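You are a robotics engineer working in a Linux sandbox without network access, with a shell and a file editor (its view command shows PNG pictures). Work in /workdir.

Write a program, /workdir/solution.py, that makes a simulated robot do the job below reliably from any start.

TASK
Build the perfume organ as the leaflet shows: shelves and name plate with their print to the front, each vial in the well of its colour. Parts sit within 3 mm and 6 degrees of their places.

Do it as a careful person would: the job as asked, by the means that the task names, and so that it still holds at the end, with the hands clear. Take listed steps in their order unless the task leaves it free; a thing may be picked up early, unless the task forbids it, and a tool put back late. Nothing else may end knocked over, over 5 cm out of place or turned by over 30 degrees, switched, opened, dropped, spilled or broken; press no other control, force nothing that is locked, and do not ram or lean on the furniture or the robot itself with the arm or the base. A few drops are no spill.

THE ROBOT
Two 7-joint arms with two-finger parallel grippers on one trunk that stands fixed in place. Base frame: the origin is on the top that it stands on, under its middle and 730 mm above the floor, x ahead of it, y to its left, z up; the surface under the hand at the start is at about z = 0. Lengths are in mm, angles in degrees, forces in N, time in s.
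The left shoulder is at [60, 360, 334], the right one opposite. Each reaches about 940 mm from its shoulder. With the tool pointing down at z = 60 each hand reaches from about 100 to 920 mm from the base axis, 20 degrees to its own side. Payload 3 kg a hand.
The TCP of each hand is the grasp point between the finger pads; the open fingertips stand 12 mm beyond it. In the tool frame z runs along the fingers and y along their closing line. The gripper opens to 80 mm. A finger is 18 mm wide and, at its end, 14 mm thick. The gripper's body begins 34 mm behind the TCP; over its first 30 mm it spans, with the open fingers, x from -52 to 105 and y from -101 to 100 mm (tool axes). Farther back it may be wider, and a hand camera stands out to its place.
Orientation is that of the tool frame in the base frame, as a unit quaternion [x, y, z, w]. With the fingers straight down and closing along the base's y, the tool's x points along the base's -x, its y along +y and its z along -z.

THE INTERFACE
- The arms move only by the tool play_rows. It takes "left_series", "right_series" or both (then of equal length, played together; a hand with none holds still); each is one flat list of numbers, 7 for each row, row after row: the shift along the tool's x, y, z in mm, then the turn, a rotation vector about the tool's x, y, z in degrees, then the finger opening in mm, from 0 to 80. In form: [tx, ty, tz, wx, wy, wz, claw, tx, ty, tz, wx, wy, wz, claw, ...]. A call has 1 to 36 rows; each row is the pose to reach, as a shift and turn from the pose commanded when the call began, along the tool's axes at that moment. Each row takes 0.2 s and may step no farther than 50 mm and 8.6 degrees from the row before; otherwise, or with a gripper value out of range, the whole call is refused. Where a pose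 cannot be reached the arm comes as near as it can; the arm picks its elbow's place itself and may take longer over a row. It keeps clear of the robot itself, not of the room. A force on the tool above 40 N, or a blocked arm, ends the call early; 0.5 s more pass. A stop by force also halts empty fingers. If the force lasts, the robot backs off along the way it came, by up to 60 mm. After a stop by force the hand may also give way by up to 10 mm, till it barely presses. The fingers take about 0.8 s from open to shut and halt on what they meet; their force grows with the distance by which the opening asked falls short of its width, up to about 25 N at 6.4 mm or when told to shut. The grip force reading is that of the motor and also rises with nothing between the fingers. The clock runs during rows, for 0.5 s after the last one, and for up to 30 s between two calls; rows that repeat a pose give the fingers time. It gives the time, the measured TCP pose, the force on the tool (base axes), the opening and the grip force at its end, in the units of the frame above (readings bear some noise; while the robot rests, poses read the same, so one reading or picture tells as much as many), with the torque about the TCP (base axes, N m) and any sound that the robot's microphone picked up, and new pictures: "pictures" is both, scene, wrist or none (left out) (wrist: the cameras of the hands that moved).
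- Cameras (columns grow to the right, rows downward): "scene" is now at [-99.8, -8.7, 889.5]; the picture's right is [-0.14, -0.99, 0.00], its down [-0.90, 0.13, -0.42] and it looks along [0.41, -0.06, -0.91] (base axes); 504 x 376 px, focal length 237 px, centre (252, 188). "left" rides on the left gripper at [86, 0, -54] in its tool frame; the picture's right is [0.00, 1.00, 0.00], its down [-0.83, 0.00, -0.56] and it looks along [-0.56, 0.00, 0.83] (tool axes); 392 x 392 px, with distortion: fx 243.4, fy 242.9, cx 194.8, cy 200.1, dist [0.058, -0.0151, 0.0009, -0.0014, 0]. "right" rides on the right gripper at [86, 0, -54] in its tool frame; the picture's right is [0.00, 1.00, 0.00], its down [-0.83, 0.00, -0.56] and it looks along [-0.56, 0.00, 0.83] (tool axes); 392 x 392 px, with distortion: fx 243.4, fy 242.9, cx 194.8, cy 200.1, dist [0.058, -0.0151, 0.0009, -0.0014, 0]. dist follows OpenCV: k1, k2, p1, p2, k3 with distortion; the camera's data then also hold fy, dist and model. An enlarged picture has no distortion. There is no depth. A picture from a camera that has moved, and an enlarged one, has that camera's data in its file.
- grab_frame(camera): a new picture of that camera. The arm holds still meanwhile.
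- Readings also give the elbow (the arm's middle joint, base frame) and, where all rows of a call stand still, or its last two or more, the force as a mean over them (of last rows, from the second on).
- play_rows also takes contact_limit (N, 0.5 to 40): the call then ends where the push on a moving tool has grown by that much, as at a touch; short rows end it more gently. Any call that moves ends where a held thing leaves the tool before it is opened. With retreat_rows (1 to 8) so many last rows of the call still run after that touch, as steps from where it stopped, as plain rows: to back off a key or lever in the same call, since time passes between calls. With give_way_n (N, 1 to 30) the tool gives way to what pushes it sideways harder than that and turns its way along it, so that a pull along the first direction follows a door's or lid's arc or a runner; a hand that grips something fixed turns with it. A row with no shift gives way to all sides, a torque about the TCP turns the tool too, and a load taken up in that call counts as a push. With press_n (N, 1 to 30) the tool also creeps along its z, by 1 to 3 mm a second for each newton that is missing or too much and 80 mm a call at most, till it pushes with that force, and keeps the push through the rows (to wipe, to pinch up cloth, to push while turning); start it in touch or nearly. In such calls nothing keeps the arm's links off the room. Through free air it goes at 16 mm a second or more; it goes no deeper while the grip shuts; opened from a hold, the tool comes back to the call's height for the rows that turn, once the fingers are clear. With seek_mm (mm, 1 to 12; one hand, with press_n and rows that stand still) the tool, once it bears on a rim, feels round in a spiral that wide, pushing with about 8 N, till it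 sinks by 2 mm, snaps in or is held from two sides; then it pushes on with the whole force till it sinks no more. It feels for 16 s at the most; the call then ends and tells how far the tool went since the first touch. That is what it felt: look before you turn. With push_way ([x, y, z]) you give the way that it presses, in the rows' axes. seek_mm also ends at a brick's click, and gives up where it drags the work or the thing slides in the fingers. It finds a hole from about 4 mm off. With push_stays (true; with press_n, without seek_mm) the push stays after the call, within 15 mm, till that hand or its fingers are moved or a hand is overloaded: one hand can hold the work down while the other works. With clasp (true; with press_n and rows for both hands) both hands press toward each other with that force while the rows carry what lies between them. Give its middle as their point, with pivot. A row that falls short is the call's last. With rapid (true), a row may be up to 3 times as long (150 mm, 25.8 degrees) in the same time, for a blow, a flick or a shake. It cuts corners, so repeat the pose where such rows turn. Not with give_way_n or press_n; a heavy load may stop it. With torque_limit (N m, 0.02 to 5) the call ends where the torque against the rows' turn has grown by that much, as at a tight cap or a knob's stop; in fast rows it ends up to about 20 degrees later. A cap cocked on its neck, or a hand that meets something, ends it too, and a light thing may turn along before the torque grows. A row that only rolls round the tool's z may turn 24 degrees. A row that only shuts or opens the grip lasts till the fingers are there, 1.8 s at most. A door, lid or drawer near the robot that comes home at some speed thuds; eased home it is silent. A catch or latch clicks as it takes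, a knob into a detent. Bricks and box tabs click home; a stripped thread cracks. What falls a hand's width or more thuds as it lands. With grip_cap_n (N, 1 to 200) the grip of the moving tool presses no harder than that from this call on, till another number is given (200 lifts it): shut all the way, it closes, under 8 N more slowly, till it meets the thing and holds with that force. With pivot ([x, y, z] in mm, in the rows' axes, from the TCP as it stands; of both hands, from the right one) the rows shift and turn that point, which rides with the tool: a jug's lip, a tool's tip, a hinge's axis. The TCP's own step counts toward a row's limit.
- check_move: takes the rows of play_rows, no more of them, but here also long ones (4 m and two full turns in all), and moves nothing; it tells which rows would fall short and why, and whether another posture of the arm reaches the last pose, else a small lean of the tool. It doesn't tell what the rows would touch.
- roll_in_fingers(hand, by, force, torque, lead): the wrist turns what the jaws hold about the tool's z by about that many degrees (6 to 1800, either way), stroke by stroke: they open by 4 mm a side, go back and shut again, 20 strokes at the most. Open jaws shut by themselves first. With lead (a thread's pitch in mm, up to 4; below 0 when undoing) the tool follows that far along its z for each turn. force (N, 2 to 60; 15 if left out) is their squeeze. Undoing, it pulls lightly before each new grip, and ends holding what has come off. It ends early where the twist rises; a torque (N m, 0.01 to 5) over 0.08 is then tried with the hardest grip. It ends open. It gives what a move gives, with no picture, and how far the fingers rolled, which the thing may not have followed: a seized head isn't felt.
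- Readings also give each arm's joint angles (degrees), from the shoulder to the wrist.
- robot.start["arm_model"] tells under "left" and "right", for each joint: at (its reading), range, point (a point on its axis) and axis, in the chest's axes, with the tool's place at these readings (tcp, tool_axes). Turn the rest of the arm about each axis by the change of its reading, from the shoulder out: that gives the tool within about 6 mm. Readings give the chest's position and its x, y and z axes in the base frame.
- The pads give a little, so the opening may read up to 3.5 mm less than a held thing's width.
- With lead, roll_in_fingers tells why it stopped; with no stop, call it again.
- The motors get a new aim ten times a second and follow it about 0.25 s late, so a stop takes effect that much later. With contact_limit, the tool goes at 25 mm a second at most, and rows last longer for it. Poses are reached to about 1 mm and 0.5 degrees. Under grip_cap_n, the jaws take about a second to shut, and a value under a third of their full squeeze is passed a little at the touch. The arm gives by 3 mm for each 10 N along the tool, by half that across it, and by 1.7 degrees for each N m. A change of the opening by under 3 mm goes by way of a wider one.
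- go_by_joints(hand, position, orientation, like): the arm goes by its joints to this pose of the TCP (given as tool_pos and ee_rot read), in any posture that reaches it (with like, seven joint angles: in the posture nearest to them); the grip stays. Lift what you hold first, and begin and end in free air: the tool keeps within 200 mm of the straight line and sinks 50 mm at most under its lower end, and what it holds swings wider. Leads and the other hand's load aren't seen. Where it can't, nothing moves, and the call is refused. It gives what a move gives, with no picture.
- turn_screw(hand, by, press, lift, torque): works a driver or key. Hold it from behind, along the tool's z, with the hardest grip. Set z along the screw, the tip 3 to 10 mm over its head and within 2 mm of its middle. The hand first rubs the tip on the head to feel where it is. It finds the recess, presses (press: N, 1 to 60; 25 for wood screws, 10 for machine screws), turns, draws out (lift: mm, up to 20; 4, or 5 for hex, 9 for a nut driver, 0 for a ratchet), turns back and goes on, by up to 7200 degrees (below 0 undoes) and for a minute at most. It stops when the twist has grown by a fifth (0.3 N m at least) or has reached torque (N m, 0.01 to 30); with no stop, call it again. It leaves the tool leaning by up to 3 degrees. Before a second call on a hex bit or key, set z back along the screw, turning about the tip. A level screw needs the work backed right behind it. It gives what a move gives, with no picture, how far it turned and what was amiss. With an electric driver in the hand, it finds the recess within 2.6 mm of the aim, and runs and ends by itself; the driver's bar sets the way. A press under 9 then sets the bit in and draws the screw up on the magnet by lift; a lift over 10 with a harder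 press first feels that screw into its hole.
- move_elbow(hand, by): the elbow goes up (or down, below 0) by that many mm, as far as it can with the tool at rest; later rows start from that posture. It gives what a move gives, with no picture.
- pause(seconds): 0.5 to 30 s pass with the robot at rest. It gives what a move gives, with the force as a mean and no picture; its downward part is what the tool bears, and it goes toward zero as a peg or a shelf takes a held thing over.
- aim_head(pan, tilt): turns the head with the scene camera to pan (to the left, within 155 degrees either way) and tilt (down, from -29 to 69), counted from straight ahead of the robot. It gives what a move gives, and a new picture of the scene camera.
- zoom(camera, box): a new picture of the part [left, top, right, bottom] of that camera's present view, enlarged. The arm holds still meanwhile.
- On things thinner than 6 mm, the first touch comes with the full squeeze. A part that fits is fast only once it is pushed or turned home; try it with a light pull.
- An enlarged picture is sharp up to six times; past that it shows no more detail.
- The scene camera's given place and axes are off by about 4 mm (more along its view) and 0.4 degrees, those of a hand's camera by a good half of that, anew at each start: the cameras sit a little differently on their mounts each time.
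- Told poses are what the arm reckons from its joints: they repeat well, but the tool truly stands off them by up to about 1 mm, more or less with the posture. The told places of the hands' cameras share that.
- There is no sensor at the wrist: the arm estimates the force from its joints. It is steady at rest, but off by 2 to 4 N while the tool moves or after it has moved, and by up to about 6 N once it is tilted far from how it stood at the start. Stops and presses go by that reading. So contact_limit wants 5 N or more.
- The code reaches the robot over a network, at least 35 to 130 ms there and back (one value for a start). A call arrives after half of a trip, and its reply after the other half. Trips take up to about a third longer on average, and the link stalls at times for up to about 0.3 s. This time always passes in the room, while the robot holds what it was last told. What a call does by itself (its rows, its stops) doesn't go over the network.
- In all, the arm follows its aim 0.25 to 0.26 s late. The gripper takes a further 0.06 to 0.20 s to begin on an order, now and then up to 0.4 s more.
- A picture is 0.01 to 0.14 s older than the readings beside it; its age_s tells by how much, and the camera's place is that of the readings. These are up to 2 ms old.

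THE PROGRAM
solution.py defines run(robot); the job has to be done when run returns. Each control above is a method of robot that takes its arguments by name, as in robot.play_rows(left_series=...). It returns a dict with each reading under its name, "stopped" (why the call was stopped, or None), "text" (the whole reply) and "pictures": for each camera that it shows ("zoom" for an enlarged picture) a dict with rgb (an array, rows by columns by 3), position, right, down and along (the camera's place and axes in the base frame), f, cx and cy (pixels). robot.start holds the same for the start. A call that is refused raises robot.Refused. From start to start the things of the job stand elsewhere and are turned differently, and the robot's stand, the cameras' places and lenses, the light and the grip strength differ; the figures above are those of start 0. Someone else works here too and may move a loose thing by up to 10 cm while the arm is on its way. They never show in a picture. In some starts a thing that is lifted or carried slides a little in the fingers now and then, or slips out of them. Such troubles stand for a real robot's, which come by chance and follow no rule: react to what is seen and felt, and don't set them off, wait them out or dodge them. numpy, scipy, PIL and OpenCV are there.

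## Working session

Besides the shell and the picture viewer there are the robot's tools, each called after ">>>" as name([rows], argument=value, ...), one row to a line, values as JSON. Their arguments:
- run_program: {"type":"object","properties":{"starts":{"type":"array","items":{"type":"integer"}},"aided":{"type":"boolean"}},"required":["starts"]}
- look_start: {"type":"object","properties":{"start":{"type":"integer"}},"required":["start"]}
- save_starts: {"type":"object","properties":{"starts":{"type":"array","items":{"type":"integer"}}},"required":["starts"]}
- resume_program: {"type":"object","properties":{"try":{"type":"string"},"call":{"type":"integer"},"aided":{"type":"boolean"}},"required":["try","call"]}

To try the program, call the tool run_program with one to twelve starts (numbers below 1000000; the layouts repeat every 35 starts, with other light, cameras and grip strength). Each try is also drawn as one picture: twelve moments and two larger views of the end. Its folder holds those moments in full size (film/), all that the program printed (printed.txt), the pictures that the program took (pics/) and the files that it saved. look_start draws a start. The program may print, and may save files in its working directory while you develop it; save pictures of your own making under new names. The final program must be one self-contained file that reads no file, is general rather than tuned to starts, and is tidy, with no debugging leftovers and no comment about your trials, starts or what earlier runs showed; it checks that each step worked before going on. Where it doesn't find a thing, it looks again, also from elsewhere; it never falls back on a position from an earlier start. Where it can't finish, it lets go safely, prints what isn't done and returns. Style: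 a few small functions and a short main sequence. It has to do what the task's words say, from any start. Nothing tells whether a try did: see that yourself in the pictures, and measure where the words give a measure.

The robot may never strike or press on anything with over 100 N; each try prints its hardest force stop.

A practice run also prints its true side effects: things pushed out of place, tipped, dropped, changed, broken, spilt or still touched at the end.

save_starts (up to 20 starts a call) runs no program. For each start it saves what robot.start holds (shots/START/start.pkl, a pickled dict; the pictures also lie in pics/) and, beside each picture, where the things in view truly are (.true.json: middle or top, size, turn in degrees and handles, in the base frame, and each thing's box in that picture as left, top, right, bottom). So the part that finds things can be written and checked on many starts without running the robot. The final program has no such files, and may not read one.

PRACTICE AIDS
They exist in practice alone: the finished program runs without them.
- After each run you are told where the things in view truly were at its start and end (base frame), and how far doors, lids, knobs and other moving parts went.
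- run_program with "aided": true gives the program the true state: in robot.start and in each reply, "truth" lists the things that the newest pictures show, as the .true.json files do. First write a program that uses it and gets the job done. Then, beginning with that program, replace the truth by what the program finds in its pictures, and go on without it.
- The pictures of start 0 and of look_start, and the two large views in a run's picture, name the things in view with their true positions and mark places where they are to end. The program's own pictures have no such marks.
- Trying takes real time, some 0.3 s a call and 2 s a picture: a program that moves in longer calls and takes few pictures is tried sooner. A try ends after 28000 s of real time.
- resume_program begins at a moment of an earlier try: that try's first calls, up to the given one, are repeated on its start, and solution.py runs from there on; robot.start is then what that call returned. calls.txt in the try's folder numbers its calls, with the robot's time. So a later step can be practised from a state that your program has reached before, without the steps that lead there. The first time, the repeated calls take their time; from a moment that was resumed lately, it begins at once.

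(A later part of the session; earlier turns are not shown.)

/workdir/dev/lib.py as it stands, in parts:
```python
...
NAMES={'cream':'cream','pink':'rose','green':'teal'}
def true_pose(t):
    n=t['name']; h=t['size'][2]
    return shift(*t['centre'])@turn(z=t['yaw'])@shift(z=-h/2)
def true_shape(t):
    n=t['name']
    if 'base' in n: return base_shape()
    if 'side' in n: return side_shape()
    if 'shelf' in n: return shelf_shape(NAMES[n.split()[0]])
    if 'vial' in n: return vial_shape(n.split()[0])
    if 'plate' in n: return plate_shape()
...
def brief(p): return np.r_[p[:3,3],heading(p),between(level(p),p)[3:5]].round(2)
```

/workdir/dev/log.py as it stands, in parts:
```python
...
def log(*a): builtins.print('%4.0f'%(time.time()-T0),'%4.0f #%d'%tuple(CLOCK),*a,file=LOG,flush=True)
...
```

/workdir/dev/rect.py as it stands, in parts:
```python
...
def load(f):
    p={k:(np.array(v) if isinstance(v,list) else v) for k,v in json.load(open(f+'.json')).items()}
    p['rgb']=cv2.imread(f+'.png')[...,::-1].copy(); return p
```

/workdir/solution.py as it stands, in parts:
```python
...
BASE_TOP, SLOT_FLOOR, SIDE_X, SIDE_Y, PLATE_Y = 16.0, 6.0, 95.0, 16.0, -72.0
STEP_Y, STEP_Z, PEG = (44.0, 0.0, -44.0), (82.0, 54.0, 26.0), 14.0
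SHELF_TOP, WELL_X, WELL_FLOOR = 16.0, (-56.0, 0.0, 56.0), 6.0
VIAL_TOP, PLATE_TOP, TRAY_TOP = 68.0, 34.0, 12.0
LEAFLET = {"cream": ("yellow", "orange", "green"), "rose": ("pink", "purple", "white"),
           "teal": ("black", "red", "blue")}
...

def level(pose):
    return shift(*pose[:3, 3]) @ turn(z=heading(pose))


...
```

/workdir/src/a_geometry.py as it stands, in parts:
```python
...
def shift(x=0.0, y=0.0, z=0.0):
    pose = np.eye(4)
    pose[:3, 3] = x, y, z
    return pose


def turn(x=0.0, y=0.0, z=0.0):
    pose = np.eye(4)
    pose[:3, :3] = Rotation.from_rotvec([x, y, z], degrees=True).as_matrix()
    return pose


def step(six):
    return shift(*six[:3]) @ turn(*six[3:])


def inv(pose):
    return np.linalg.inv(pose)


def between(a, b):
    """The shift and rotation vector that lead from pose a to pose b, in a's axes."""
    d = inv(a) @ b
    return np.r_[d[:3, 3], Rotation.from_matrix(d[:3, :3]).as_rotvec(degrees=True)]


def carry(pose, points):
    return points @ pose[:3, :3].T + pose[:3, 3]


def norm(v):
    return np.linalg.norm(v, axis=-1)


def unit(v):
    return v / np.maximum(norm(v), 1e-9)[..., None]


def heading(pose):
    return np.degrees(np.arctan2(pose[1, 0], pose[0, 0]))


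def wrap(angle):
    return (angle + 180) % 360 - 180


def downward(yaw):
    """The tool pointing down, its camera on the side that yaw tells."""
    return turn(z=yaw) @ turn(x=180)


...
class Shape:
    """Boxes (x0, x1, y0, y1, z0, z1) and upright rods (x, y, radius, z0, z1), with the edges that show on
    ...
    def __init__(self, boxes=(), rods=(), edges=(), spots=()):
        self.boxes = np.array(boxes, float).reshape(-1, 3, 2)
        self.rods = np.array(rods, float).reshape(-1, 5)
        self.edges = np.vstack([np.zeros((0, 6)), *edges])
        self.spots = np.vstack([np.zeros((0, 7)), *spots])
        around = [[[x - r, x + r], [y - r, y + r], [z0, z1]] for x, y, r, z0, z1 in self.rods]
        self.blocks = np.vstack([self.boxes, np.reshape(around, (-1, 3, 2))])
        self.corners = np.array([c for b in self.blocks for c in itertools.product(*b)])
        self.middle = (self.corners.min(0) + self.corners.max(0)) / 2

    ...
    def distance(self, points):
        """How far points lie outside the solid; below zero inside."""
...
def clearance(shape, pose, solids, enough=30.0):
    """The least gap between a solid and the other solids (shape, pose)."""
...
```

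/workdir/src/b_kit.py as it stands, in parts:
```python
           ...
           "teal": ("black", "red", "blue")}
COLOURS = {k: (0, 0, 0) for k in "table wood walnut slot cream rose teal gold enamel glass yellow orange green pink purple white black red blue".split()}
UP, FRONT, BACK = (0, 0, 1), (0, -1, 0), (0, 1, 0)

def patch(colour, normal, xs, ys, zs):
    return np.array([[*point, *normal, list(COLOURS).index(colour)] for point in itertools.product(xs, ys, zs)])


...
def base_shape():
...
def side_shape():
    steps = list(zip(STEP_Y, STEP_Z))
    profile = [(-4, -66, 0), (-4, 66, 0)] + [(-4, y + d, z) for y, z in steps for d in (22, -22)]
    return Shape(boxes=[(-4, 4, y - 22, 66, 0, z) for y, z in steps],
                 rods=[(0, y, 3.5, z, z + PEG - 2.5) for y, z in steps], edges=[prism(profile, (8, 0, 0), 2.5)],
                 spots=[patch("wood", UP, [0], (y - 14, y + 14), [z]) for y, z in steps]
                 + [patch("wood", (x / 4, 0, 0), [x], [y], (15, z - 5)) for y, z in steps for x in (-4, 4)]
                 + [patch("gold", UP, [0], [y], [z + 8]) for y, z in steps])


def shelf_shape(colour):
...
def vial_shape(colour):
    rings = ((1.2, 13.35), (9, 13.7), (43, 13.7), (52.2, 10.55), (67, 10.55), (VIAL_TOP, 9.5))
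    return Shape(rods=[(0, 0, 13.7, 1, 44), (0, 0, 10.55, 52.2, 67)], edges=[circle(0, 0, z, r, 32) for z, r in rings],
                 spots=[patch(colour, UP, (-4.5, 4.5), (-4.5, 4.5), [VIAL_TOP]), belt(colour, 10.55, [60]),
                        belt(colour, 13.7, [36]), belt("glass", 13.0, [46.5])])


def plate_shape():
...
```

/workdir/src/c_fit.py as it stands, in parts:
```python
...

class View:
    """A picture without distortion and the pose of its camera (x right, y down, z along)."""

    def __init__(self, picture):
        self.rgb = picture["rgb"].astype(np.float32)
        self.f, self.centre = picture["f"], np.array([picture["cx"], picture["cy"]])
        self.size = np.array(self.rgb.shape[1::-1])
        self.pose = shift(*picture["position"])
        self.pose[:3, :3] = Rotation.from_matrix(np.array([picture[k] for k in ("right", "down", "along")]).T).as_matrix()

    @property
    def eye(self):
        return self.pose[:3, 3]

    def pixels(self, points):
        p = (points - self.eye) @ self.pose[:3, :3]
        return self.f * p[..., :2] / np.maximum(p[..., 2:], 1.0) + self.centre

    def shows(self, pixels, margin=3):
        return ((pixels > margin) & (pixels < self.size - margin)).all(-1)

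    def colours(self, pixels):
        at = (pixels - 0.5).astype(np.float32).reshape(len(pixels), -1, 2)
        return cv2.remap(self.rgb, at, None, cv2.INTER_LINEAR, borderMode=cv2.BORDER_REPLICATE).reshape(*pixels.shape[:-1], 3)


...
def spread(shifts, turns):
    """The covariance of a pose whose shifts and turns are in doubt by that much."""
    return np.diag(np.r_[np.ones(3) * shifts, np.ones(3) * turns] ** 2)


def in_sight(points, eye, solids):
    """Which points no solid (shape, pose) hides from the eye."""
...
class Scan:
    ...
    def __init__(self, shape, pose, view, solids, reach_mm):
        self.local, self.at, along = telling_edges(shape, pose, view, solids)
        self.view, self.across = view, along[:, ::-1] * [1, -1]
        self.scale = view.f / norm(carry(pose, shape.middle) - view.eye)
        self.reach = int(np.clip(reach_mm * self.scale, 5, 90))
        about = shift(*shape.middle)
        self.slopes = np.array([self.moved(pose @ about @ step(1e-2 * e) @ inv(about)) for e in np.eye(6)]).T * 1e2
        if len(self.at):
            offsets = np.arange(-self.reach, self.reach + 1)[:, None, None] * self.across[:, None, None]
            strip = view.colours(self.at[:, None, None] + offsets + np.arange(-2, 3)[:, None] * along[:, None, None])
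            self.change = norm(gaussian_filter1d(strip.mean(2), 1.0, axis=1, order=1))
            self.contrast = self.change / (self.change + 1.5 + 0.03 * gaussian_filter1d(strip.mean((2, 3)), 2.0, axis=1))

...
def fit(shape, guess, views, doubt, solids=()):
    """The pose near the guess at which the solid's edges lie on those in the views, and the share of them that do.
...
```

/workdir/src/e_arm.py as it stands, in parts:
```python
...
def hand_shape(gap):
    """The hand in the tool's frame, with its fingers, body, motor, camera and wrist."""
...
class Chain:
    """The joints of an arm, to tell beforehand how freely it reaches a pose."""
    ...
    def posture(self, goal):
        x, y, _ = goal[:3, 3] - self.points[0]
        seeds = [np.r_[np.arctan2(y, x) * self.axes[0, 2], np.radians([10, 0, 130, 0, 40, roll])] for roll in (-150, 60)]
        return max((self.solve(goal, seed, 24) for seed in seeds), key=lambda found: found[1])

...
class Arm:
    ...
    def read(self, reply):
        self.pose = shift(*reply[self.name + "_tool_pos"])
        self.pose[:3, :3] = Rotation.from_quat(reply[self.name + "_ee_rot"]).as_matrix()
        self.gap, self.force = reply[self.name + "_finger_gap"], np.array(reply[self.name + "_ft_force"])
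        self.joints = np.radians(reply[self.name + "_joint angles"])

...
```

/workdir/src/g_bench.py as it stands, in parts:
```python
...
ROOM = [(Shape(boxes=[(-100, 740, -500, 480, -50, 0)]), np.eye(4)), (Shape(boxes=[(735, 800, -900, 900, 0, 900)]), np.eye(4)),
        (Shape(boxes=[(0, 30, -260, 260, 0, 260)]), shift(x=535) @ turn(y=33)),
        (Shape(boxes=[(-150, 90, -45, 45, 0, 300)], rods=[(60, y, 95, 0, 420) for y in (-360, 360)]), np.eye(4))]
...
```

View /workdir/dev/m.png

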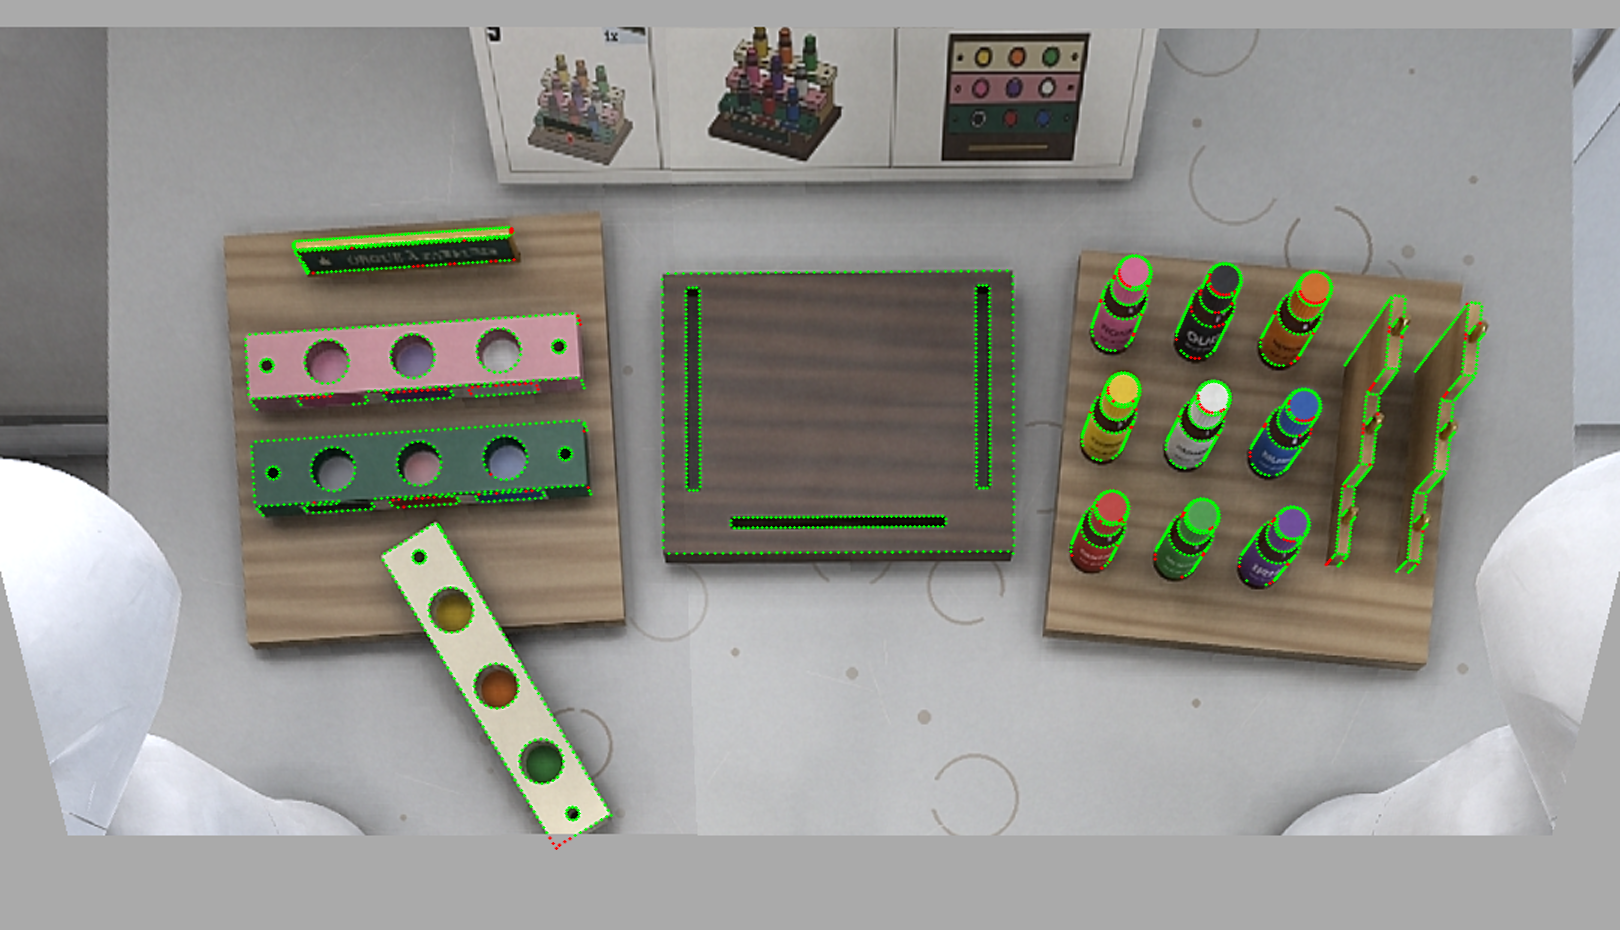

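```bash
cd /workdir; python3 - <<'E'
def sub(f,a,b):
    s=open(f).read(); assert a in s,(f,a); open(f,'w').write(s.replace(a,b))
s=open('src/b_kit.py').read()
i=s.index('COLOURS ='); j=s.index('UP, FRONT')
s=s[:i]+'''COLOURS = {  # CIE Lab of a face that looks up, where the table is a grey of 170
    "wood": (55, 6, 24), "walnut": (36, 4, 5), "slot": (14, 1, 1), "gold": (69, 2, 42), "enamel": (18, -4, 5),
    "cream": (82, -1, 11), "rose": (65, 19, 2), "teal": (39, -12, 2), "glass": (20, 9, 9),
    "yellow": (76, -2, 62), "orange": (55, 30, 47), "green": (57, -37, 30), "pink": (55, 42, -4), "white": (87, -1, 0),
    "purple": (38, 30, -36), "black": (22, 1, -1), "red": (46, 44, 25), "blue": (40, 11, -42)}
'''+s[j:]
s=s.replace('''np.array([[*point, *normal, list(COLOURS).index(colour)] for point''','''np.array([[*point, *normal, *COLOURS[colour]] for point''')
s=s.replace('''
                 + [patch("gold", UP, [0], [y], [z + 8]) for y, z in steps])''',')')
open('src/b_kit.py','w').write(s)
sub('src/a_geometry.py','np.zeros((0, 7)), *spots','np.zeros((0, 9)), *spots')
sub('src/c_fit.py','''    def colours(self, pixels):
        at = (pixels - 0.5).astype(np.float32).reshape(len(pixels), -1, 2)
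        return cv2.remap(self.rgb, at, None, cv2.INTER_LINEAR, borderMode=cv2.BORDER_REPLICATE).reshape(*pixels.shape[:-1], 3)
''','')
sub('src/c_fit.py','''        return ((pixels > margin) & (pixels < self.size - margin)).all(-1)

''','''        return ((pixels > margin) & (pixels < self.size - margin)).all(-1)
''')
sub('src/c_fit.py','''class View:''','''def sample(image, pixels):
    at = (pixels - 0.5).astype(np.float32).reshape(len(pixels), -1, 2)
    return cv2.remap(image, at, None, cv2.INTER_LINEAR, borderMode=cv2.BORDER_REPLICATE).reshape(*pixels.shape[:-1], -1)


class View:''')
sub('src/c_fit.py','view.colours(self.at','sample(view.rgb, self.at')
E
cat > src/d_search.py <<'E'


# ---------------------------------------------------------------- searching the table for a part

FAR, NEAR, WIDE = 660, 20, 540


def to_lab(rgb):
    return cv2.cvtColor(np.clip(rgb / 255, 0, 1).astype(np.float32), cv2.COLOR_RGB2Lab)


def tint(lab):
    """Colours in a space where shade changes the first number alone."""
    light = lab[..., :1] + 16
    return np.concatenate([30 * np.log(light), 70 * lab[..., 1:] / light], -1)


class Plan(View):
    """Pictures of the table from one place, redrawn at 1 mm a pixel as if the camera looked straight down."""

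    def __init__(self, views):
        x, y, z = views[0].eye
        super().__init__(dict(rgb=np.full((FAR - NEAR, 2 * WIDE, 3), 170.0), position=(x, y, z), right=(0, -1, 0),
                              down=(-1, 0, 0), along=(0, 0, -1), f=z, cx=WIDE - y, cy=FAR - x))
        rows, columns = np.indices(self.rgb.shape[:2]) + 0.5
        table = np.dstack([FAR - rows, WIDE - columns, 0 * rows])
        for view in views:
            pixels = view.pixels(table)
            shown = view.shows(pixels, 1)
            rgb = sample(view.rgb, pixels)[shown]
            grey = rgb[(np.ptp(rgb, axis=1) < 0.2 * rgb.max(1)) & (rgb.sum(1) > np.percentile(rgb.sum(1), 40))]
            self.rgb[shown] = rgb * 170 / np.median(grey, axis=0)
        self.grid = table[100::3, 40:-40:3].reshape(-1, 3)
        self.tints = tint(to_lab(cv2.GaussianBlur(self.rgb, (0, 0), 1.0)))
        slopes = cv2.Sobel(self.tints, -1, 1, 0) + 1j * cv2.Sobel(self.tints, -1, 0, 1)
        twice = (slopes ** 2).sum(2)
        twice /= np.abs(twice) + 50
        self.grain = cv2.GaussianBlur(np.dstack([twice.real, twice.imag]).astype(np.float32), (0, 0), 1.5)

    def colour_match(self, spots, pose, moves):
        """How well the spots that face the camera have their colours (0 to 1), for each shift of the pose."""
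        points, normals = carry(pose, spots[:, :3]) + moves[:, None], spots[:, 3:6] @ pose[:3, :3].T
        facing = np.clip(4 * unit(self.eye - points[:, 0]) @ normals.T - 0.4, 0, 1)
        expected = tint(spots[:, 6:]) - np.outer(1 - np.clip(normals[:, 2], 0, 1), [10, 0, 0])
        miss = ((sample(self.tints, self.pixels(points)) - expected) ** 2).sum(2)
        return (facing / (1 + miss / 80)).sum(1) / (facing.sum(1) + 1e-6)

    def edge_match(self, edges, pose, moves):
        """How well level edges lie along the picture's edges (-1 to 1), for each shift of the pose."""
        x, y, _ = (edges[:, 3:] @ pose[:3, :3].T).T
        grain = sample(self.grain, self.pixels(carry(pose, edges[:, :3]) + moves[:, None]))
        return (grain * np.c_[x * x - y * y, -2 * x * y]).sum(2).mean(1)

    def guesses(self, shape, rest, yaws):
        """Likely poses of a solid that lies in the resting pose, somewhere and somehow turned; the best first."""
        points, above = carry(rest, shape.edges[:, :3]), np.array([0, 0, 900.0])
        edges = shape.edges[(np.abs(shape.edges[:, 3:] @ rest[2, :3]) < 0.5) & in_sight(points, above, [(shape, rest)])]
        edges = edges[np.linspace(0, len(edges) - 1, 48).astype(int)]
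        anchor = shape.spots[[np.argmax(shape.spots[:, 3:6] @ rest[2, :3])]]
        rest = shift(*-carry(rest, anchor[0, :3])[:2]) @ rest
        moves = np.vstack([some[self.colour_match(anchor, rest, some) > 0.45] for some in np.array_split(self.grid, 4)])[:30000]
        found = []
        for yaw in yaws if len(moves) else ():
            pose = turn(z=yaw) @ rest
            colour = self.colour_match(shape.spots, pose, moves)
            keep = np.argsort(-colour)[:len(moves) // 3 + 20]
            score = colour[keep] + self.edge_match(edges, pose, moves[keep])
            found += [(score[k], shift(*moves[keep[k]]) @ pose) for k in np.argsort(-score)[:40]]
        return sorted(found, key=lambda f: -f[0])
E
cd dev; cat > t13.py <<'E'
from lib import *
G=pickle.load(open('surveyed.pkl','rb'))
for s in map(int,sys.argv[1:]):
    S=pickle.load(open(f'/workdir/runs/010_start{s}/S.pkl','rb')); plan=Plan([View(p) for p in S['survey']])
    seen=set(); line_=[]
    for n,p in G[s]:
        if n in seen: continue
        seen.add(n); shape=true_shape(dict(name=n)); t=time.time()
        rest=shift(z=0 if 'base' in n else 8)
        F=plan.guesses(shape,rest,[-90] if 'vial' in n else range(0,360,3))
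        trues=[q for m,q in G[s] if m==n]
        ok=lambda f,q: norm((f-q)[:2,3])<12 and ('vial' in n or abs(wrap(heading(f)-heading(q)))<6)
        good=[max([sc for sc,f in F if ok(f,q)]+[0]) for q in trues]
        bad=[(sc,f) for sc,f in F if not any(norm((f-q)[:2,3])<12 and ('vial' in n or abs(wrap(heading(f)-heading(q)))<15) for q in trues)][:1]
        line_.append('%s %s|%.2f(%.1fs)'%(n.split()[0][:3]+n.split()[-1][0],'/'.join('%.2f'%g for g in good),bad[0][0] if bad else 0,time.time()-t))
    print(s,*line_)
E
python3 t13.py 3 4 10
```

```text
3 orgb 1.51|1.16(4.1s) stes 1.30/1.32|1.06(0.9s) gres 1.51|1.43(0.3s) blav 1.34|0.50(0.0s) redv 1.33|0.39(0.0s) bluv 1.38|0.29(0.0s) pins 1.50|1.44(0.4s) pinv 1.34|0.54(0.0s) purv 1.35|0.37(0.0s) whiv 1.44|0.80(0.1s) cres 1.37|1.42(6.2s) yelv 1.38|0.41(0.0s) orav 1.32|0.49(0.0s) grev 1.39|0.38(0.0s) namp 1.42|1.32(0.2s)
4 orgb 1.48|1.16(4.0s) stes 1.31/1.29|1.13(0.9s) gres 1.47|1.39(0.3s) blav 1.28|0.47(0.0s) redv 1.31|0.30(0.0s) bluv 1.34|0.25(0.0s) pins 1.45|1.47(0.3s) pinv 1.36|0.70(0.0s) purv 1.20|0.32(0.0s) whiv 1.47|0.81(0.1s) cres 1.52|1.50(8.0s) yelv 1.33|0.24(0.0s) orav 1.42|0.65(0.0s) grev 1.48|0.34(0.0s) namp 1.59|1.45(0.2s)
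10 orgb 1.46|1.18(4.8s) stes 1.13/1.12|0.99(0.9s) gres 1.51|1.49(0.4s) blav 1.20|0.69(0.0s) redv 1.29|0.25(0.0s) bluv 1.24|0.58(0.0s) pins 1.45|1.40(0.4s) pinv 1.22|0.51(0.0s) purv 1.14|0.33(0.0s) whiv 1.36|0.78(0.1s) cres 1.26|1.16(7.0s) yelv 1.28|0.30(0.0s) orav 1.24|0.73(0.0s) grev 1.30|0.36(0.0s) namp 1.29|1.22(0.2s)
```

```bash
cd /workdir; python3 - <<'E'
s=open('src/d_search.py').read()
s=s.replace("self.grid = table[100::3, 40:-40:3].reshape(-1, 3)","self.grid = table[30::3, 40:-40:3].reshape(-1, 3)")
i=s.index('    def guesses')
s=s[:i]+'''    def guesses(self, shape, rest):
        """Scores and likely poses of a solid that lies in the resting pose, somewhere and somehow turned."""
        on_top = lambda rows: in_sight(carry(rest, rows[:, :3]) + [0, 0, 5], np.array([0, 0, 3000.0]), [(shape, rest)])
        edges = shape.edges[(np.abs(shape.edges[:, 3:] @ rest[2, :3]) < 0.5) & on_top(shape.edges)]
        edges, spots = edges[np.linspace(0, len(edges) - 1, 48).astype(int)], shape.spots[on_top(shape.spots)]
        anchor = spots[[np.argmax(spots[:, :3] @ rest[2, :3] + 1000 * spots[:, 3:6] @ rest[2, :3])]]
        rest = shift(*-carry(rest, anchor[0, :3])[:2]) @ rest
        match = np.hstack([self.colour_match(anchor, rest, some) for some in np.array_split(self.grid, 4)])
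        moves = self.grid[np.argsort(-match)[:np.clip((match > 0.55).sum(), 200, 12000)]]
        for yaw in range(0, 360, 3) if len(shape.boxes) or rest[2, 2] < 0.9 else [-90]:
            pose = turn(z=yaw) @ rest
            colour = self.colour_match(spots, pose, moves)
            keep = np.argsort(-colour)[:len(moves) // 3]
            score = colour[keep] + self.edge_match(edges, pose, moves[keep])
            yield from ((score[k], shift(*moves[keep[k]]) @ pose) for k in np.argsort(-score)[:40])

    def judge(self, shape, guess, doubt, solids):
        """The fitted pose and its merit, which is 0 unless both its edges and its colours show."""
        pose, share = fit(shape, guess, [self], doubt, solids)
        spots = spots_in_sight(shape, pose, self, solids)
        colour = self.colour_match(spots, pose, np.zeros((1, 3)))[0] if len(spots) else 0
        return (share + colour + hue_match(shape, pose, [self], solids)) * (share > 0.5 and colour > 0.35), pose

    def locate(self, shape, rests, doubt, solids):
        """The pose of a solid that is not where the other solids are, or None."""
        tried = []
        for _, guess in sorted((g for rest in rests for g in self.guesses(shape, rest)), key=lambda g: -g[0])[:1500]:
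            inside = carry(guess, shape.blocks.mean(2))
            if len(tried) < 8 and all(norm(between(guess, other)) > 10 for other in tried) \\
                    and all(other.distance(carry(inv(pose), inside)).min() > 1 for other, pose in solids):
                tried.append(guess)
        merit, pose = max((self.judge(shape, g, doubt, solids) for g in tried), key=lambda j: j[0], default=(0, None))
        return pose if merit else None


def spots_in_sight(shape, pose, view, solids):
    points, normals = carry(pose, shape.spots[:, :3]), shape.spots[:, 3:6] @ pose[:3, :3].T
    facing = (unit(view.eye - points) * normals).sum(1) > 0.2
    return shape.spots[facing & view.shows(view.pixels(points))
                       & in_sight(points + 6 * unit(view.eye - points), view.eye, [(shape, pose), *solids])]


def hue_match(shape, pose, views, solids):
    """How far the hues differ from spot to spot as they should; glare and a colour cast do not change its sign."""
    matches = []
    for view in views:
        spots = spots_in_sight(shape, pose, view, solids)
        if len(spots):
            pixels = view.pixels(carry(pose, spots[:, :3]))[:, None] + [[0, 0], [1, 0], [-1, 0], [0, 1], [0, -1]]
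            seen, meant = (v[:, 1:] - v[:, 1:].mean(0) for v in (tint(to_lab(sample(view.rgb, pixels)).mean(1)), tint(spots[:, 6:])))
            matches.append((seen * meant).sum() / ((meant ** 2).sum() + 2000))
    return np.mean(matches or [0])
'''
open('src/d_search.py','w').write(s)
E
cd dev; cat > t14.py <<'E'
from lib import *
G=pickle.load(open('surveyed.pkl','rb'))
LEAF=[(Shape(boxes=[(545,900,-260,260,-10,300)]),np.eye(4))]
_j=Plan.judge; J=[]
def judge(self,shape,guess,doubt,solids):
    m,pose=_j(self,shape,guess,doubt,solids); h=hue_match(shape,pose,[self],solids)
    sp=spots_in_sight(shape,pose,self,solids); c=self.colour_match(sp,pose,np.zeros((1,3)))[0] if len(sp) else 0
    J.append((m,pose,m-h-c,c,h)); return m,pose
Plan.judge=judge
for s in map(int,sys.argv[1:]):
    S=pickle.load(open(f'/workdir/runs/010_start{s}/S.pkl','rb')); plan=Plan([View(p) for p in S['survey']])
    solids=list(LEAF); t=time.time(); out=[]
    order=sorted(G[s],key=lambda g:['base','shelf','vial','side','plate'].index(g[0].split()[-1]))
    for n,p in order:
        shape=true_shape(dict(name=n)); J.clear()
        doubt=spread((3,3,5),(12,4,2)) if 'shelf' in n else spread((3,3,4),(1,1,2))
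        pose=plan.locate(shape,[shift(z=0 if 'base' in n else 8)],doubt,solids)
        if pose is None: out.append(f'{n} NOT FOUND'); continue
        solids.append((shape,pose))
        q=min([q for m,q in G[s] if m==n],key=lambda q:norm((q-pose)[:3,3])); e=between(q,pose)
        if 'vial' in n: e[5]=0
        best=max(J,key=lambda j:j[0]); other=max([j[0] for j in J if norm((j[1]-pose)[:2,3])>15 or abs(wrap(heading(j[1])-heading(pose)))>15]+[0])
        out.append('%s %.0f,%.0f° [%.2f %.2f %.2f] +%.2f'%(n.split()[0][:3]+n.split()[-1][0],norm(e[:3]),norm(e[3:]),*best[2:],best[0]-other))
    print(s,'%.0fs'%(time.time()-t),'; '.join(o for o in out if o[3]!='v' or float(o.split()[2][1:])<.75 or float(o.split()[3])<.6 or float(o.split()[1].split(',')[0])>4))
E
python3 t14.py 3 4 5 6 8 > a.txt & python3 t14.py 10 12 14 15 19; wait; cat a.txt
```

```text
10 32s orgb 0,0° [1.00 0.75 0.04] +0.30; gres 9,1° [0.96 0.69 0.45] +0.22; pins 13,2° [0.98 0.75 0.32] +0.47; cres 4,1° [0.80 0.74 0.80] +0.61; redv 9,0° [0.91 0.73 0.40] +2.03; bluv 5,1° [0.85 0.63 0.57] +2.05; purv 4,1° [0.88 0.51 0.53] +1.91; yelv 8,0° [0.88 0.71 0.32] +1.91; stes 2,0° [0.92 0.70 0.00] +0.07; stes 5,0° [0.86 0.70 0.00] +0.34; namp 5,1° [0.98 0.48 0.25] +0.25
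12 31s orgb 0,0° [1.00 0.75 0.04] +0.26; gres 1,1° [0.88 0.71 0.54] +0.33; pins 7,1° [0.91 0.72 0.41] +0.34; cres 3,1° [0.94 0.74 0.65] +0.15; redv 9,0° [0.88 0.79 0.35] +2.02; bluv 9,0° [0.89 0.64 0.58] +2.11; purv 10,0° [0.89 0.52 0.55] +1.96; yelv 10,0° [0.91 0.76 0.38] +2.05; stes 2,0° [0.89 0.74 0.00] +0.00; stes 2,0° [0.91 0.72 0.00] +0.50; namp 4,1° [0.93 0.65 0.39] +0.29
14 31s orgb 0,0° [1.00 0.77 0.06] +0.29; gres 9,1° [0.99 0.77 0.82] +0.29; pins 6,1° [0.91 0.81 0.59] +0.49; cres 2,1° [0.99 0.89 0.72] +0.28; bluv 5,0° [0.90 0.67 0.64] +2.21; purv 6,0° [0.88 0.62 0.64] +2.13; grev 5,0° [0.89 0.75 0.58] +2.22; stes 0,0° [0.89 0.72 0.00] +0.02; stes 1,0° [0.89 0.70 0.00] +0.43; namp 1,1° [0.99 0.79 0.56] +0.25
15 34s orgb 0,0° [1.00 0.78 0.01] +0.38; gres 7,1° [0.91 0.70 0.52] +0.32; pins 10,2° [0.91 0.74 0.41] +0.34; cres 2,0° [1.00 0.85 0.74] +0.26; blav 13,0° [0.83 0.68 0.34] +1.85; redv 13,0° [0.87 0.75 0.31] +1.93; bluv 12,0° [0.85 0.71 0.59] +2.14; purv 6,0° [0.89 0.59 0.58] +2.06; yelv 5,0° [0.90 0.74 0.30] +1.93; grev 12,0° [0.91 0.71 0.53] +2.16; stes 0,0° [0.89 0.77 0.00] +0.02; stes 1,0° [0.87 0.76 0.00] +0.37; namp 1,1° [0.94 0.64 0.41] +0.21
19 30s orgb 1,0° [1.00 0.76 0.04] +0.27; gres 7,1° [0.96 0.71 0.55] +0.40; pins 10,2° [1.00 0.78 0.28] +0.47; cres 2,1° [0.99 0.83 0.58] +0.53; blav 10,0° [0.82 0.67 0.28] +1.77; bluv 5,1° [0.87 0.66 0.58] +2.10; purv 3,0° [0.89 0.55 0.60] +2.04; stes 3,0° [0.91 0.88 0.00] +0.08; stes 2,0° [0.92 0.80 0.00] +0.38; namp 5,1° [0.99 0.67 0.46] +0.30
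3 32s orgb 0,0° [1.00 0.78 0.02] +0.39; gres 13,2° [0.98 0.72 0.58] +0.43; pins 8,1° [0.89 0.77 0.50] +0.39; cres 2,2° [0.98 0.87 0.67] +0.26; blav 5,0° [0.76 0.73 0.38] +1.87; redv 9,0° [0.92 0.68 0.37] +1.97; bluv 14,0° [0.87 0.73 0.71] +2.30; pinv 8,0° [0.89 0.70 0.36] +1.96; whiv 6,0° [0.85 0.85 0.36] +2.06; yelv 8,0° [0.92 0.73 0.41] +2.06; orav 8,0° [0.88 0.70 0.45] +2.03; grev 8,0° [0.93 0.74 0.61] +2.28; stes 1,0° [0.91 0.79 0.00] +0.01; stes 2,0° [0.90 0.78 0.00] +0.54; namp 1,1° [0.99 0.70 0.58] +0.32
4 30s orgb 1,0° [1.00 0.78 0.04] +0.31; gres 2,1° [0.94 0.73 0.58] +0.40; pins 7,1° [0.90 0.77 0.47] +0.41; cres 5,1° [1.00 0.87 0.71] +0.27; blav 6,0° [0.81 0.74 0.34] +1.89; bluv 5,1° [0.91 0.70 0.67] +2.29; purv 9,0° [0.93 0.60 0.68] +2.21; yelv 8,0° [0.93 0.85 0.47] +2.25; stes 5,0° [0.95 0.80 0.00] +0.03; stes 4,0° [0.91 0.81 0.00] +0.58; namp 1,1° [0.94 0.87 0.68] +0.38
5 31s orgb 1,0° [1.00 0.72 0.03] +0.31; gres 5,1° [0.90 0.72 0.54] +0.30; pins 5,1° [0.89 0.76 0.46] +0.35; cres 3,1° [1.00 0.77 0.59] +0.33; blav 5,0° [0.84 0.71 0.34] +1.90; redv 7,1° [0.85 0.74 0.39] +1.98; bluv 8,1° [0.90 0.69 0.66] +2.25; grev 6,0° [0.94 0.74 0.61] +2.28; stes 4,0° [0.95 0.77 0.00] +0.01; stes 6,0° [0.93 0.78 0.00] +0.46; namp 8,2° [0.99 0.72 0.49] +0.32
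6 31s orgb 0,0° [1.00 0.81 0.08] +0.38; gres 8,2° [0.91 0.71 0.52] +0.28; pins 9,2° [0.89 0.75 0.39] +0.31; cres 9,2° [0.97 0.76 0.57] +0.43; blav 11,0° [0.80 0.73 0.28] +1.82; redv 12,1° [0.90 0.78 0.32] +2.01; bluv 11,0° [0.89 0.66 0.59] +2.14; purv 5,0° [0.86 0.54 0.55] +1.95; grev 11,1° [0.91 0.74 0.52] +2.17; stes 1,0° [0.91 0.76 0.00] +0.04; stes 4,0° [0.90 0.75 0.00] +0.40; namp 1,1° [0.97 0.69 0.47] +0.33
8 32s orgb 2,0° [1.00 0.72 0.01] +0.31; gres 8,2° [0.98 0.71 0.35] +0.47; pins 4,1° [0.90 0.78 0.51] +0.44; cres 4,1° [0.97 0.77 0.62] +0.34; redv 11,0° [0.89 0.76 0.46] +2.11; bluv 10,0° [0.88 0.65 0.70] +2.23; purv 5,0° [0.93 0.55 0.67] +2.14; orav 5,0° [0.87 0.74 0.46] +2.06; grev 10,0° [0.93 0.70 0.62] +2.25; stes 3,0° [0.93 0.78 0.00] +0.01; stes 1,0° [0.95 0.74 0.00] +1.69; namp 2,1° [0.94 0.74 0.53] +0.34
```

```bash
cd /workdir; cp -r src dev/src_v1; cat > src/f_parts.py <<'E'


# ---------------------------------------------------------------- the parts, their places and how to hold them

@dataclass(eq=False)
class Grip:
    pose: np.ndarray  # of the tool, in the part's frame
    width: float
    opening: float
    cost: float = 0.0
    corner: np.ndarray = None  # of the part, that enters a slot first; x points out of the part


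@dataclass(eq=False)
class Part:
    name: str
    shape: Shape
    place: np.ndarray  # in the base's frame
    grips: list = ()
    rests_on: tuple = ()
    depth: float = 0.0  # how far it sinks into or onto what it rests on before it is let go
    entry: tuple = (0, 0, 0, 0, 0, 0)  # where it is let go, seen from its place
    rests: tuple = (shift(z=8),)  # how it may lie about
    roll: float = 1.5  # how far it may then be tipped about its x
    pose: np.ndarray = None
    done: bool = False

    @property
    def solid(self):
        return self.shape, self.pose

    @property
    def corners(self):
        return carry(self.pose, self.shape.corners)

    @property
    def seat(self):
        """Its place, as the things that it rests on stand now."""
        seats = [under.pose @ inv(under.place) @ self.place for under in self.rests_on]
        if len(seats) == 1:
            return seats[0]
        a, b = (carry(seat, np.array([x, 0, 0])) for seat, x in zip(seats, (-SIDE_X, SIDE_X)))
        return shift(*(a + b) / 2) @ turn(z=np.degrees(np.arctan2(*(b - a)[1::-1])))

    @property
    def goal(self):
        return self.seat @ step(self.entry)

    @property
    def seated(self):
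        miss = between(*(pose @ shift(*self.shape.middle) for pose in (self.seat, self.pose)))
        return norm(miss[:3]) < 3 and norm(miss[3:6 if len(self.shape.boxes) else 5]) < 6


def side_grips():
    return [Grip(shift(0, 33, STEP_Z[0] - 7) @ downward(yaw) @ turn(y=lean), 8, 24, cost + abs(lean) / 8,
                 shift(y=66) @ turn(z=90))
            for yaw, cost in ((90, 0), (-90, 2)) for lean in (0, -20, 20)]


def shelf_grips():
    """With a finger in each of two wells, or else across the shelf."""
    return [Grip(shift(x, 0, SHELF_TOP + 3) @ downward(yaw), 27.4, 41.5, cost)
            for x in (-28, 28) for yaw, cost in ((-90, 0), (90, 2))] \
        + [Grip(shift(x, 0, SHELF_TOP + 1) @ downward(yaw) @ turn(y=lean), 42, 58, 10 + abs(lean) / 8 + abs(x) / 15)
           for x in (0, -45, 45, -85, 85) for yaw in (0, 180) for lean in (0, -20, 20, -40, 40)]


def vial_grips():
    return [Grip(shift(z=VIAL_TOP - 5) @ downward(yaw) @ turn(y=lean), 21, 34, abs(lean) / 5 + abs(aside) / 5)
            for lean in (0, 25) for aside in (0, -20, 20) for yaw in (aside - 90, aside + 90)]


def plate_grips():
    """By one end, with the hand leaning out past the vials."""
    return [Grip(end @ shift(-4, 0, PLATE_TOP + 2) @ downward(180) @ turn(y=34), 6, 16, 0, end)
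            for end in (turn(z=yaw) @ shift(x=70) for yaw in (0, 180))]


def make_kit():
    """The parts in the leaflet's order. The name plate is let go half in and tipped forward, and slides home."""
    base = Part("base", base_shape(), np.eye(4), done=True)
    sides = [Part(f"{name} side", side_shape(), shift(x, SIDE_Y, SLOT_FLOOR), side_grips(), (base,), 10, rests=(shift(z=4),))
             for name, x in (("left", -SIDE_X), ("right", SIDE_X))]
    shelves = [Part(f"{colour} shelf", shelf_shape(colour), shift(0, SIDE_Y + y, SLOT_FLOOR + z), shelf_grips(), sides, PEG, roll=10)
               for colour, y, z in zip(LEAFLET, STEP_Y, STEP_Z)]
    vials = [Part(f"{colour} vial", vial_shape(colour), shelf.place @ shift(x, 0, WELL_FLOOR), vial_grips(), (shelf,), 10)
             for shelf, colours in zip(shelves, LEAFLET.values()) for colour, x in zip(colours, WELL_X)]
    plate = Part("name plate", plate_shape(), shift(0, PLATE_Y, PLATE_FLOOR), plate_grips(), (base,), 4,
                 entry=(0, 0.2, 5, 12, 0, 0), rests=(shift(z=4),))
    return [base, *sides, *shelves, *vials, plate]


def joined(parts):
    """One solid of parts that sit at their places."""
    def moved(name, columns):
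        tables = [getattr(p.shape, name).reshape(len(getattr(p.shape, name)), -1).copy() for p in parts]
        for table, part in zip(tables, parts):
            table[:, :len(columns)] += np.r_[part.place[:3, 3], 0][columns]
        return np.vstack(tables)
    return Shape(moved("boxes", [0, 0, 1, 1, 2, 2]), moved("rods", [0, 1, 3, 2, 2]),
                 [moved("edges", [0, 1, 2])], [moved("spots", [0, 1, 2])])


def level(pose):
    return shift(*pose[:3, 3]) @ turn(z=heading(pose))
E
python3 - <<'E'
def sub(f,a,b):
    s=open(f).read(); assert a in s,(f,a); open(f,'w').write(s.replace(a,b))
s=open('/workdir/src/f_parts.py').read()
i=s.index('    def moved(name'); j=s.index('def level')
s=s[:i]+'''    shapes = [(part.shape, part.place[:3, 3]) for part in parts]
    return Shape(np.vstack([s.boxes + at[:, None] for s, at in shapes]),
                 np.vstack([s.rods + [x, y, 0, z, z] for s, (x, y, z) in shapes]),
                 [s.edges + np.pad(at, (0, 3)) for s, at in shapes], [s.spots + np.pad(at, (0, 6)) for s, at in shapes])


'''+s[j:]
open('/workdir/src/f_parts.py','w').write(s)
E
cd dev; cat > feas.py <<'E'
from lib import *
import json
start=pickle.load(open('/workdir/shots/0/start.pkl','rb'))
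CH={n:Chain(start,n) for n in ('left','right')}
def rate(part,pose,solids,grips=None):
    out={}
    for gi,g in enumerate(part.grips):
        if grips is not None and gi not in grips: continue
        tool=pose@g.pose; room=clearance(hand_shape(g.opening),tool,solids+ROOM,8)
        if room<1.5: continue
        for n,c in CH.items():
            ease=min(c.posture(shift(z=z)@tool)[1] for z in (0,85))
            other=CH['left' if n=='right' else 'right'].points[0,:2]
            far=norm(carry(tool,np.array([0,0,-220.]))[:2]-other)
            if ease>4 and far>240: out[n[0],gi]=(min(ease,16)+room-g.cost,round(ease),round(room))
    return out
def layout(s):
    T=json.load(open(glob.glob(f'/workdir/shots/{s}/pics/*scene.true.json')[0]))['things']
    kit=make_kit(); P={p.name:p for p in kit}; sides=['left side','right side']
    for t in T:
        n=t['name']; w=n.split()[0]
        n='base' if 'base' in n else sides.pop(0) if 'side' in n else NAMES[w]+' shelf' if 'shelf' in n else w+' vial' if 'vial' in n else n
        if n in P: P[n].pose=true_pose(t)
    return kit
if __name__=='__main__':
  for s in map(int,sys.argv[1:]):
    kit=layout(s); out=[]
    if kit[0].pose is None: continue
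    for p in kit[1:]:
        if p.pose is None: out.append(p.name+' unseen'); p.pose=p.seat; continue
        solids=[q.solid for q in kit if q is not p and q.pose is not None]
        first=range(4) if 'shelf' in p.name else None
        a=rate(p,p.pose,solids,first); b=rate(p,p.goal,solids,first)
        if not set(a)&set(b): a=rate(p,p.pose,solids); b=rate(p,p.goal,solids)
        both=sorted([(min(a[k],b[k]),k) for k in a if k in b])[::-1]
        if not both: out.append(f'{p.name}: NONE pick{len(a)} put{len(b)}')
        elif both[0][0][0]<14: out.append(f'{p.name}: {both[0][1]} e{both[0][0][1]} r{both[0][0][2]}')
        p.pose=p.seat
    print(s,brief(kit[0].pose)[[0,1,3]],'; '.join(out),flush=True)
E
python3 feas.py 0 1 2 3 4 5 6 7 8 9 > a.txt & python3 feas.py 10 11 12 13 14 15 16 17 18 19 >b.txt; wait; cat a.txt b.txt
```

```text
0 [382. -19. -92.] teal shelf: NONE pick18 put4; purple vial: NONE pick5 put18
1 [375. -14. -91.] cream shelf: ('r', 16) e22 r8; purple vial: NONE pick6 put18
2 [390. -15. -90.] purple vial: NONE pick6 put18
3 [339. -41.   1.] purple vial: NONE pick5 put14; red vial: ('l', 4) e18 r2; name plate: NONE pick1 put2
4 [380. -10. -90.] cream shelf: ('r', 8) e46 r8; purple vial: NONE pick5 put18
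5 [414.  -9.  95.] cream shelf: ('r', 31) e27 r3; name plate: NONE pick1 put0
6 [211.   8. -82.] cream shelf: ('r', 5) e43 r4; teal shelf: NONE pick42 put0; purple vial: NONE pick5 put18; red vial: NONE pick8 put0; name plate: NONE pick1 put0
7 [321.  -7.  83.] cream shelf: ('r', 13) e34 r8
8 [ 317.  -22. -167.] right side: NONE pick2 put8; cream shelf: ('r', 13) e25 r2; teal shelf: ('l', 0) e4 r8; purple vial: NONE pick3 put15
9 [380. -10. -90.] purple vial: NONE pick5 put18
10 [388.   6. -83.] cream shelf: ('r', 18) e25 r8; purple vial: NONE pick6 put18; name plate: ('l', 1) e9 r3
11 [313.   2.   1.] cream shelf: NONE pick2 put84; red vial: ('l', 4) e17 r2; blue vial: ('l', 4) e12 r6
12 [416. -28. -85.] cream shelf: ('r', 25) e35 r8; purple vial: NONE pick6 put18
13 [407.  -1. -94.] purple vial: NONE pick4 put18
14 [398.   3. -87.] teal shelf: NONE pick6 put4
15 [351. -14.  21.] cream shelf: ('r', 36) e14 r7; green vial: ('l', 6) e10 r7; purple vial: NONE pick3 put15; name plate: NONE pick1 put2
16 [338. -16. 174.] cream shelf: ('r', 8) e21 r8; teal shelf: NONE pick54 put2
17 [301. -27.  80.] cream shelf: ('r', 6) e5 r8
18 [327.   9.  84.] cream shelf: ('r', 13) e34 r8
19 [405.  -9. -92.] purple vial: NONE pick3 put18
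```

```bash
cd /workdir/dev; cat > feas2.py <<'E'
from feas import *
y=float(sys.argv[1])
for yaw in (-110,-90,-70,-45,-20,0,20,45,70,90,110,160,180,200):
    row=[]
    for x in (210,250,290,330,370,410,450):
        kit=make_kit(); kit[0].pose=shift(x,y)@turn(z=yaw); bad=''; worst=99
        for i,p in enumerate(kit[1:],1):
            solids=[q.solid for q in kit if q is not p and q.pose is not None]
            if i in (1,2,3,5,7,12,13,14,15):
                b=rate(p,p.goal,solids,range(4) if 'shelf' in p.name else (0,1,3,6,7) if 'vial' in p.name else None)
                e=max([v[1] for v in b.values()]+[0]); worst=min(worst,e)
                if e<8: bad+=p.name[0] if 'side' not in p.name else 'S'
            p.pose=p.seat
        row.append('%-7s'%(bad or worst))
    print('%4d'%yaw,*row,flush=True)
E
sed -i 's/far>240/far>205/' feas.py; python3 feas2.py -30 > a.txt & python3 feas2.py 10 >b.txt; wait; cat a.txt; echo; cat b.txt
```

```text
-110 trbn    20      24      27      32      37      42     
 -90 tbrn    n       24      28      32      37      42     
 -70 bn      n       21      24      28      33      38     
 -45 tbr     11      15      20      24      28      S      
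 -20 tb      b       15      20      25      31      S      
   0 S       S       17      22      27      33      S      
  20 S       S       24      25      30      36      S      
  45 S       23      26      30      34      39      44     
  70 15      20      23      26      30      34      n      
  90 18      25      27      30      34      n       n      
 110 24      28      31      35      39      43      n      
 160 Sb      S       S       33      38      42      S      
 180 b       22      26      30      36      41      S      
 200 b       b       23      28      33      37      S      

-110 rbn     n       24      28      32      36      41     
 -90 tbrbn   n       22      26      30      35      40     
 -70 tbrn    17      22      25      29      34      39     
 -45 b       18      21      24      28      33      S      
 -20 b       b       20      25      30      36      S      
   0 b       19      23      28      33      38      S      
  20 S       S       S       30      35      38      S      
  45 S       24      28      33      38      43      48     
  70 18      24      28      31      35      40      n      
  90 14      21      24      27      31      n       n      
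 110 15      22      25      28      32      36      n      
 160 S       S       S       27      33      38      S      
 180 Sb      S       20      25      30      36      S      
 200 b       b       18      22      27      33      S      
```

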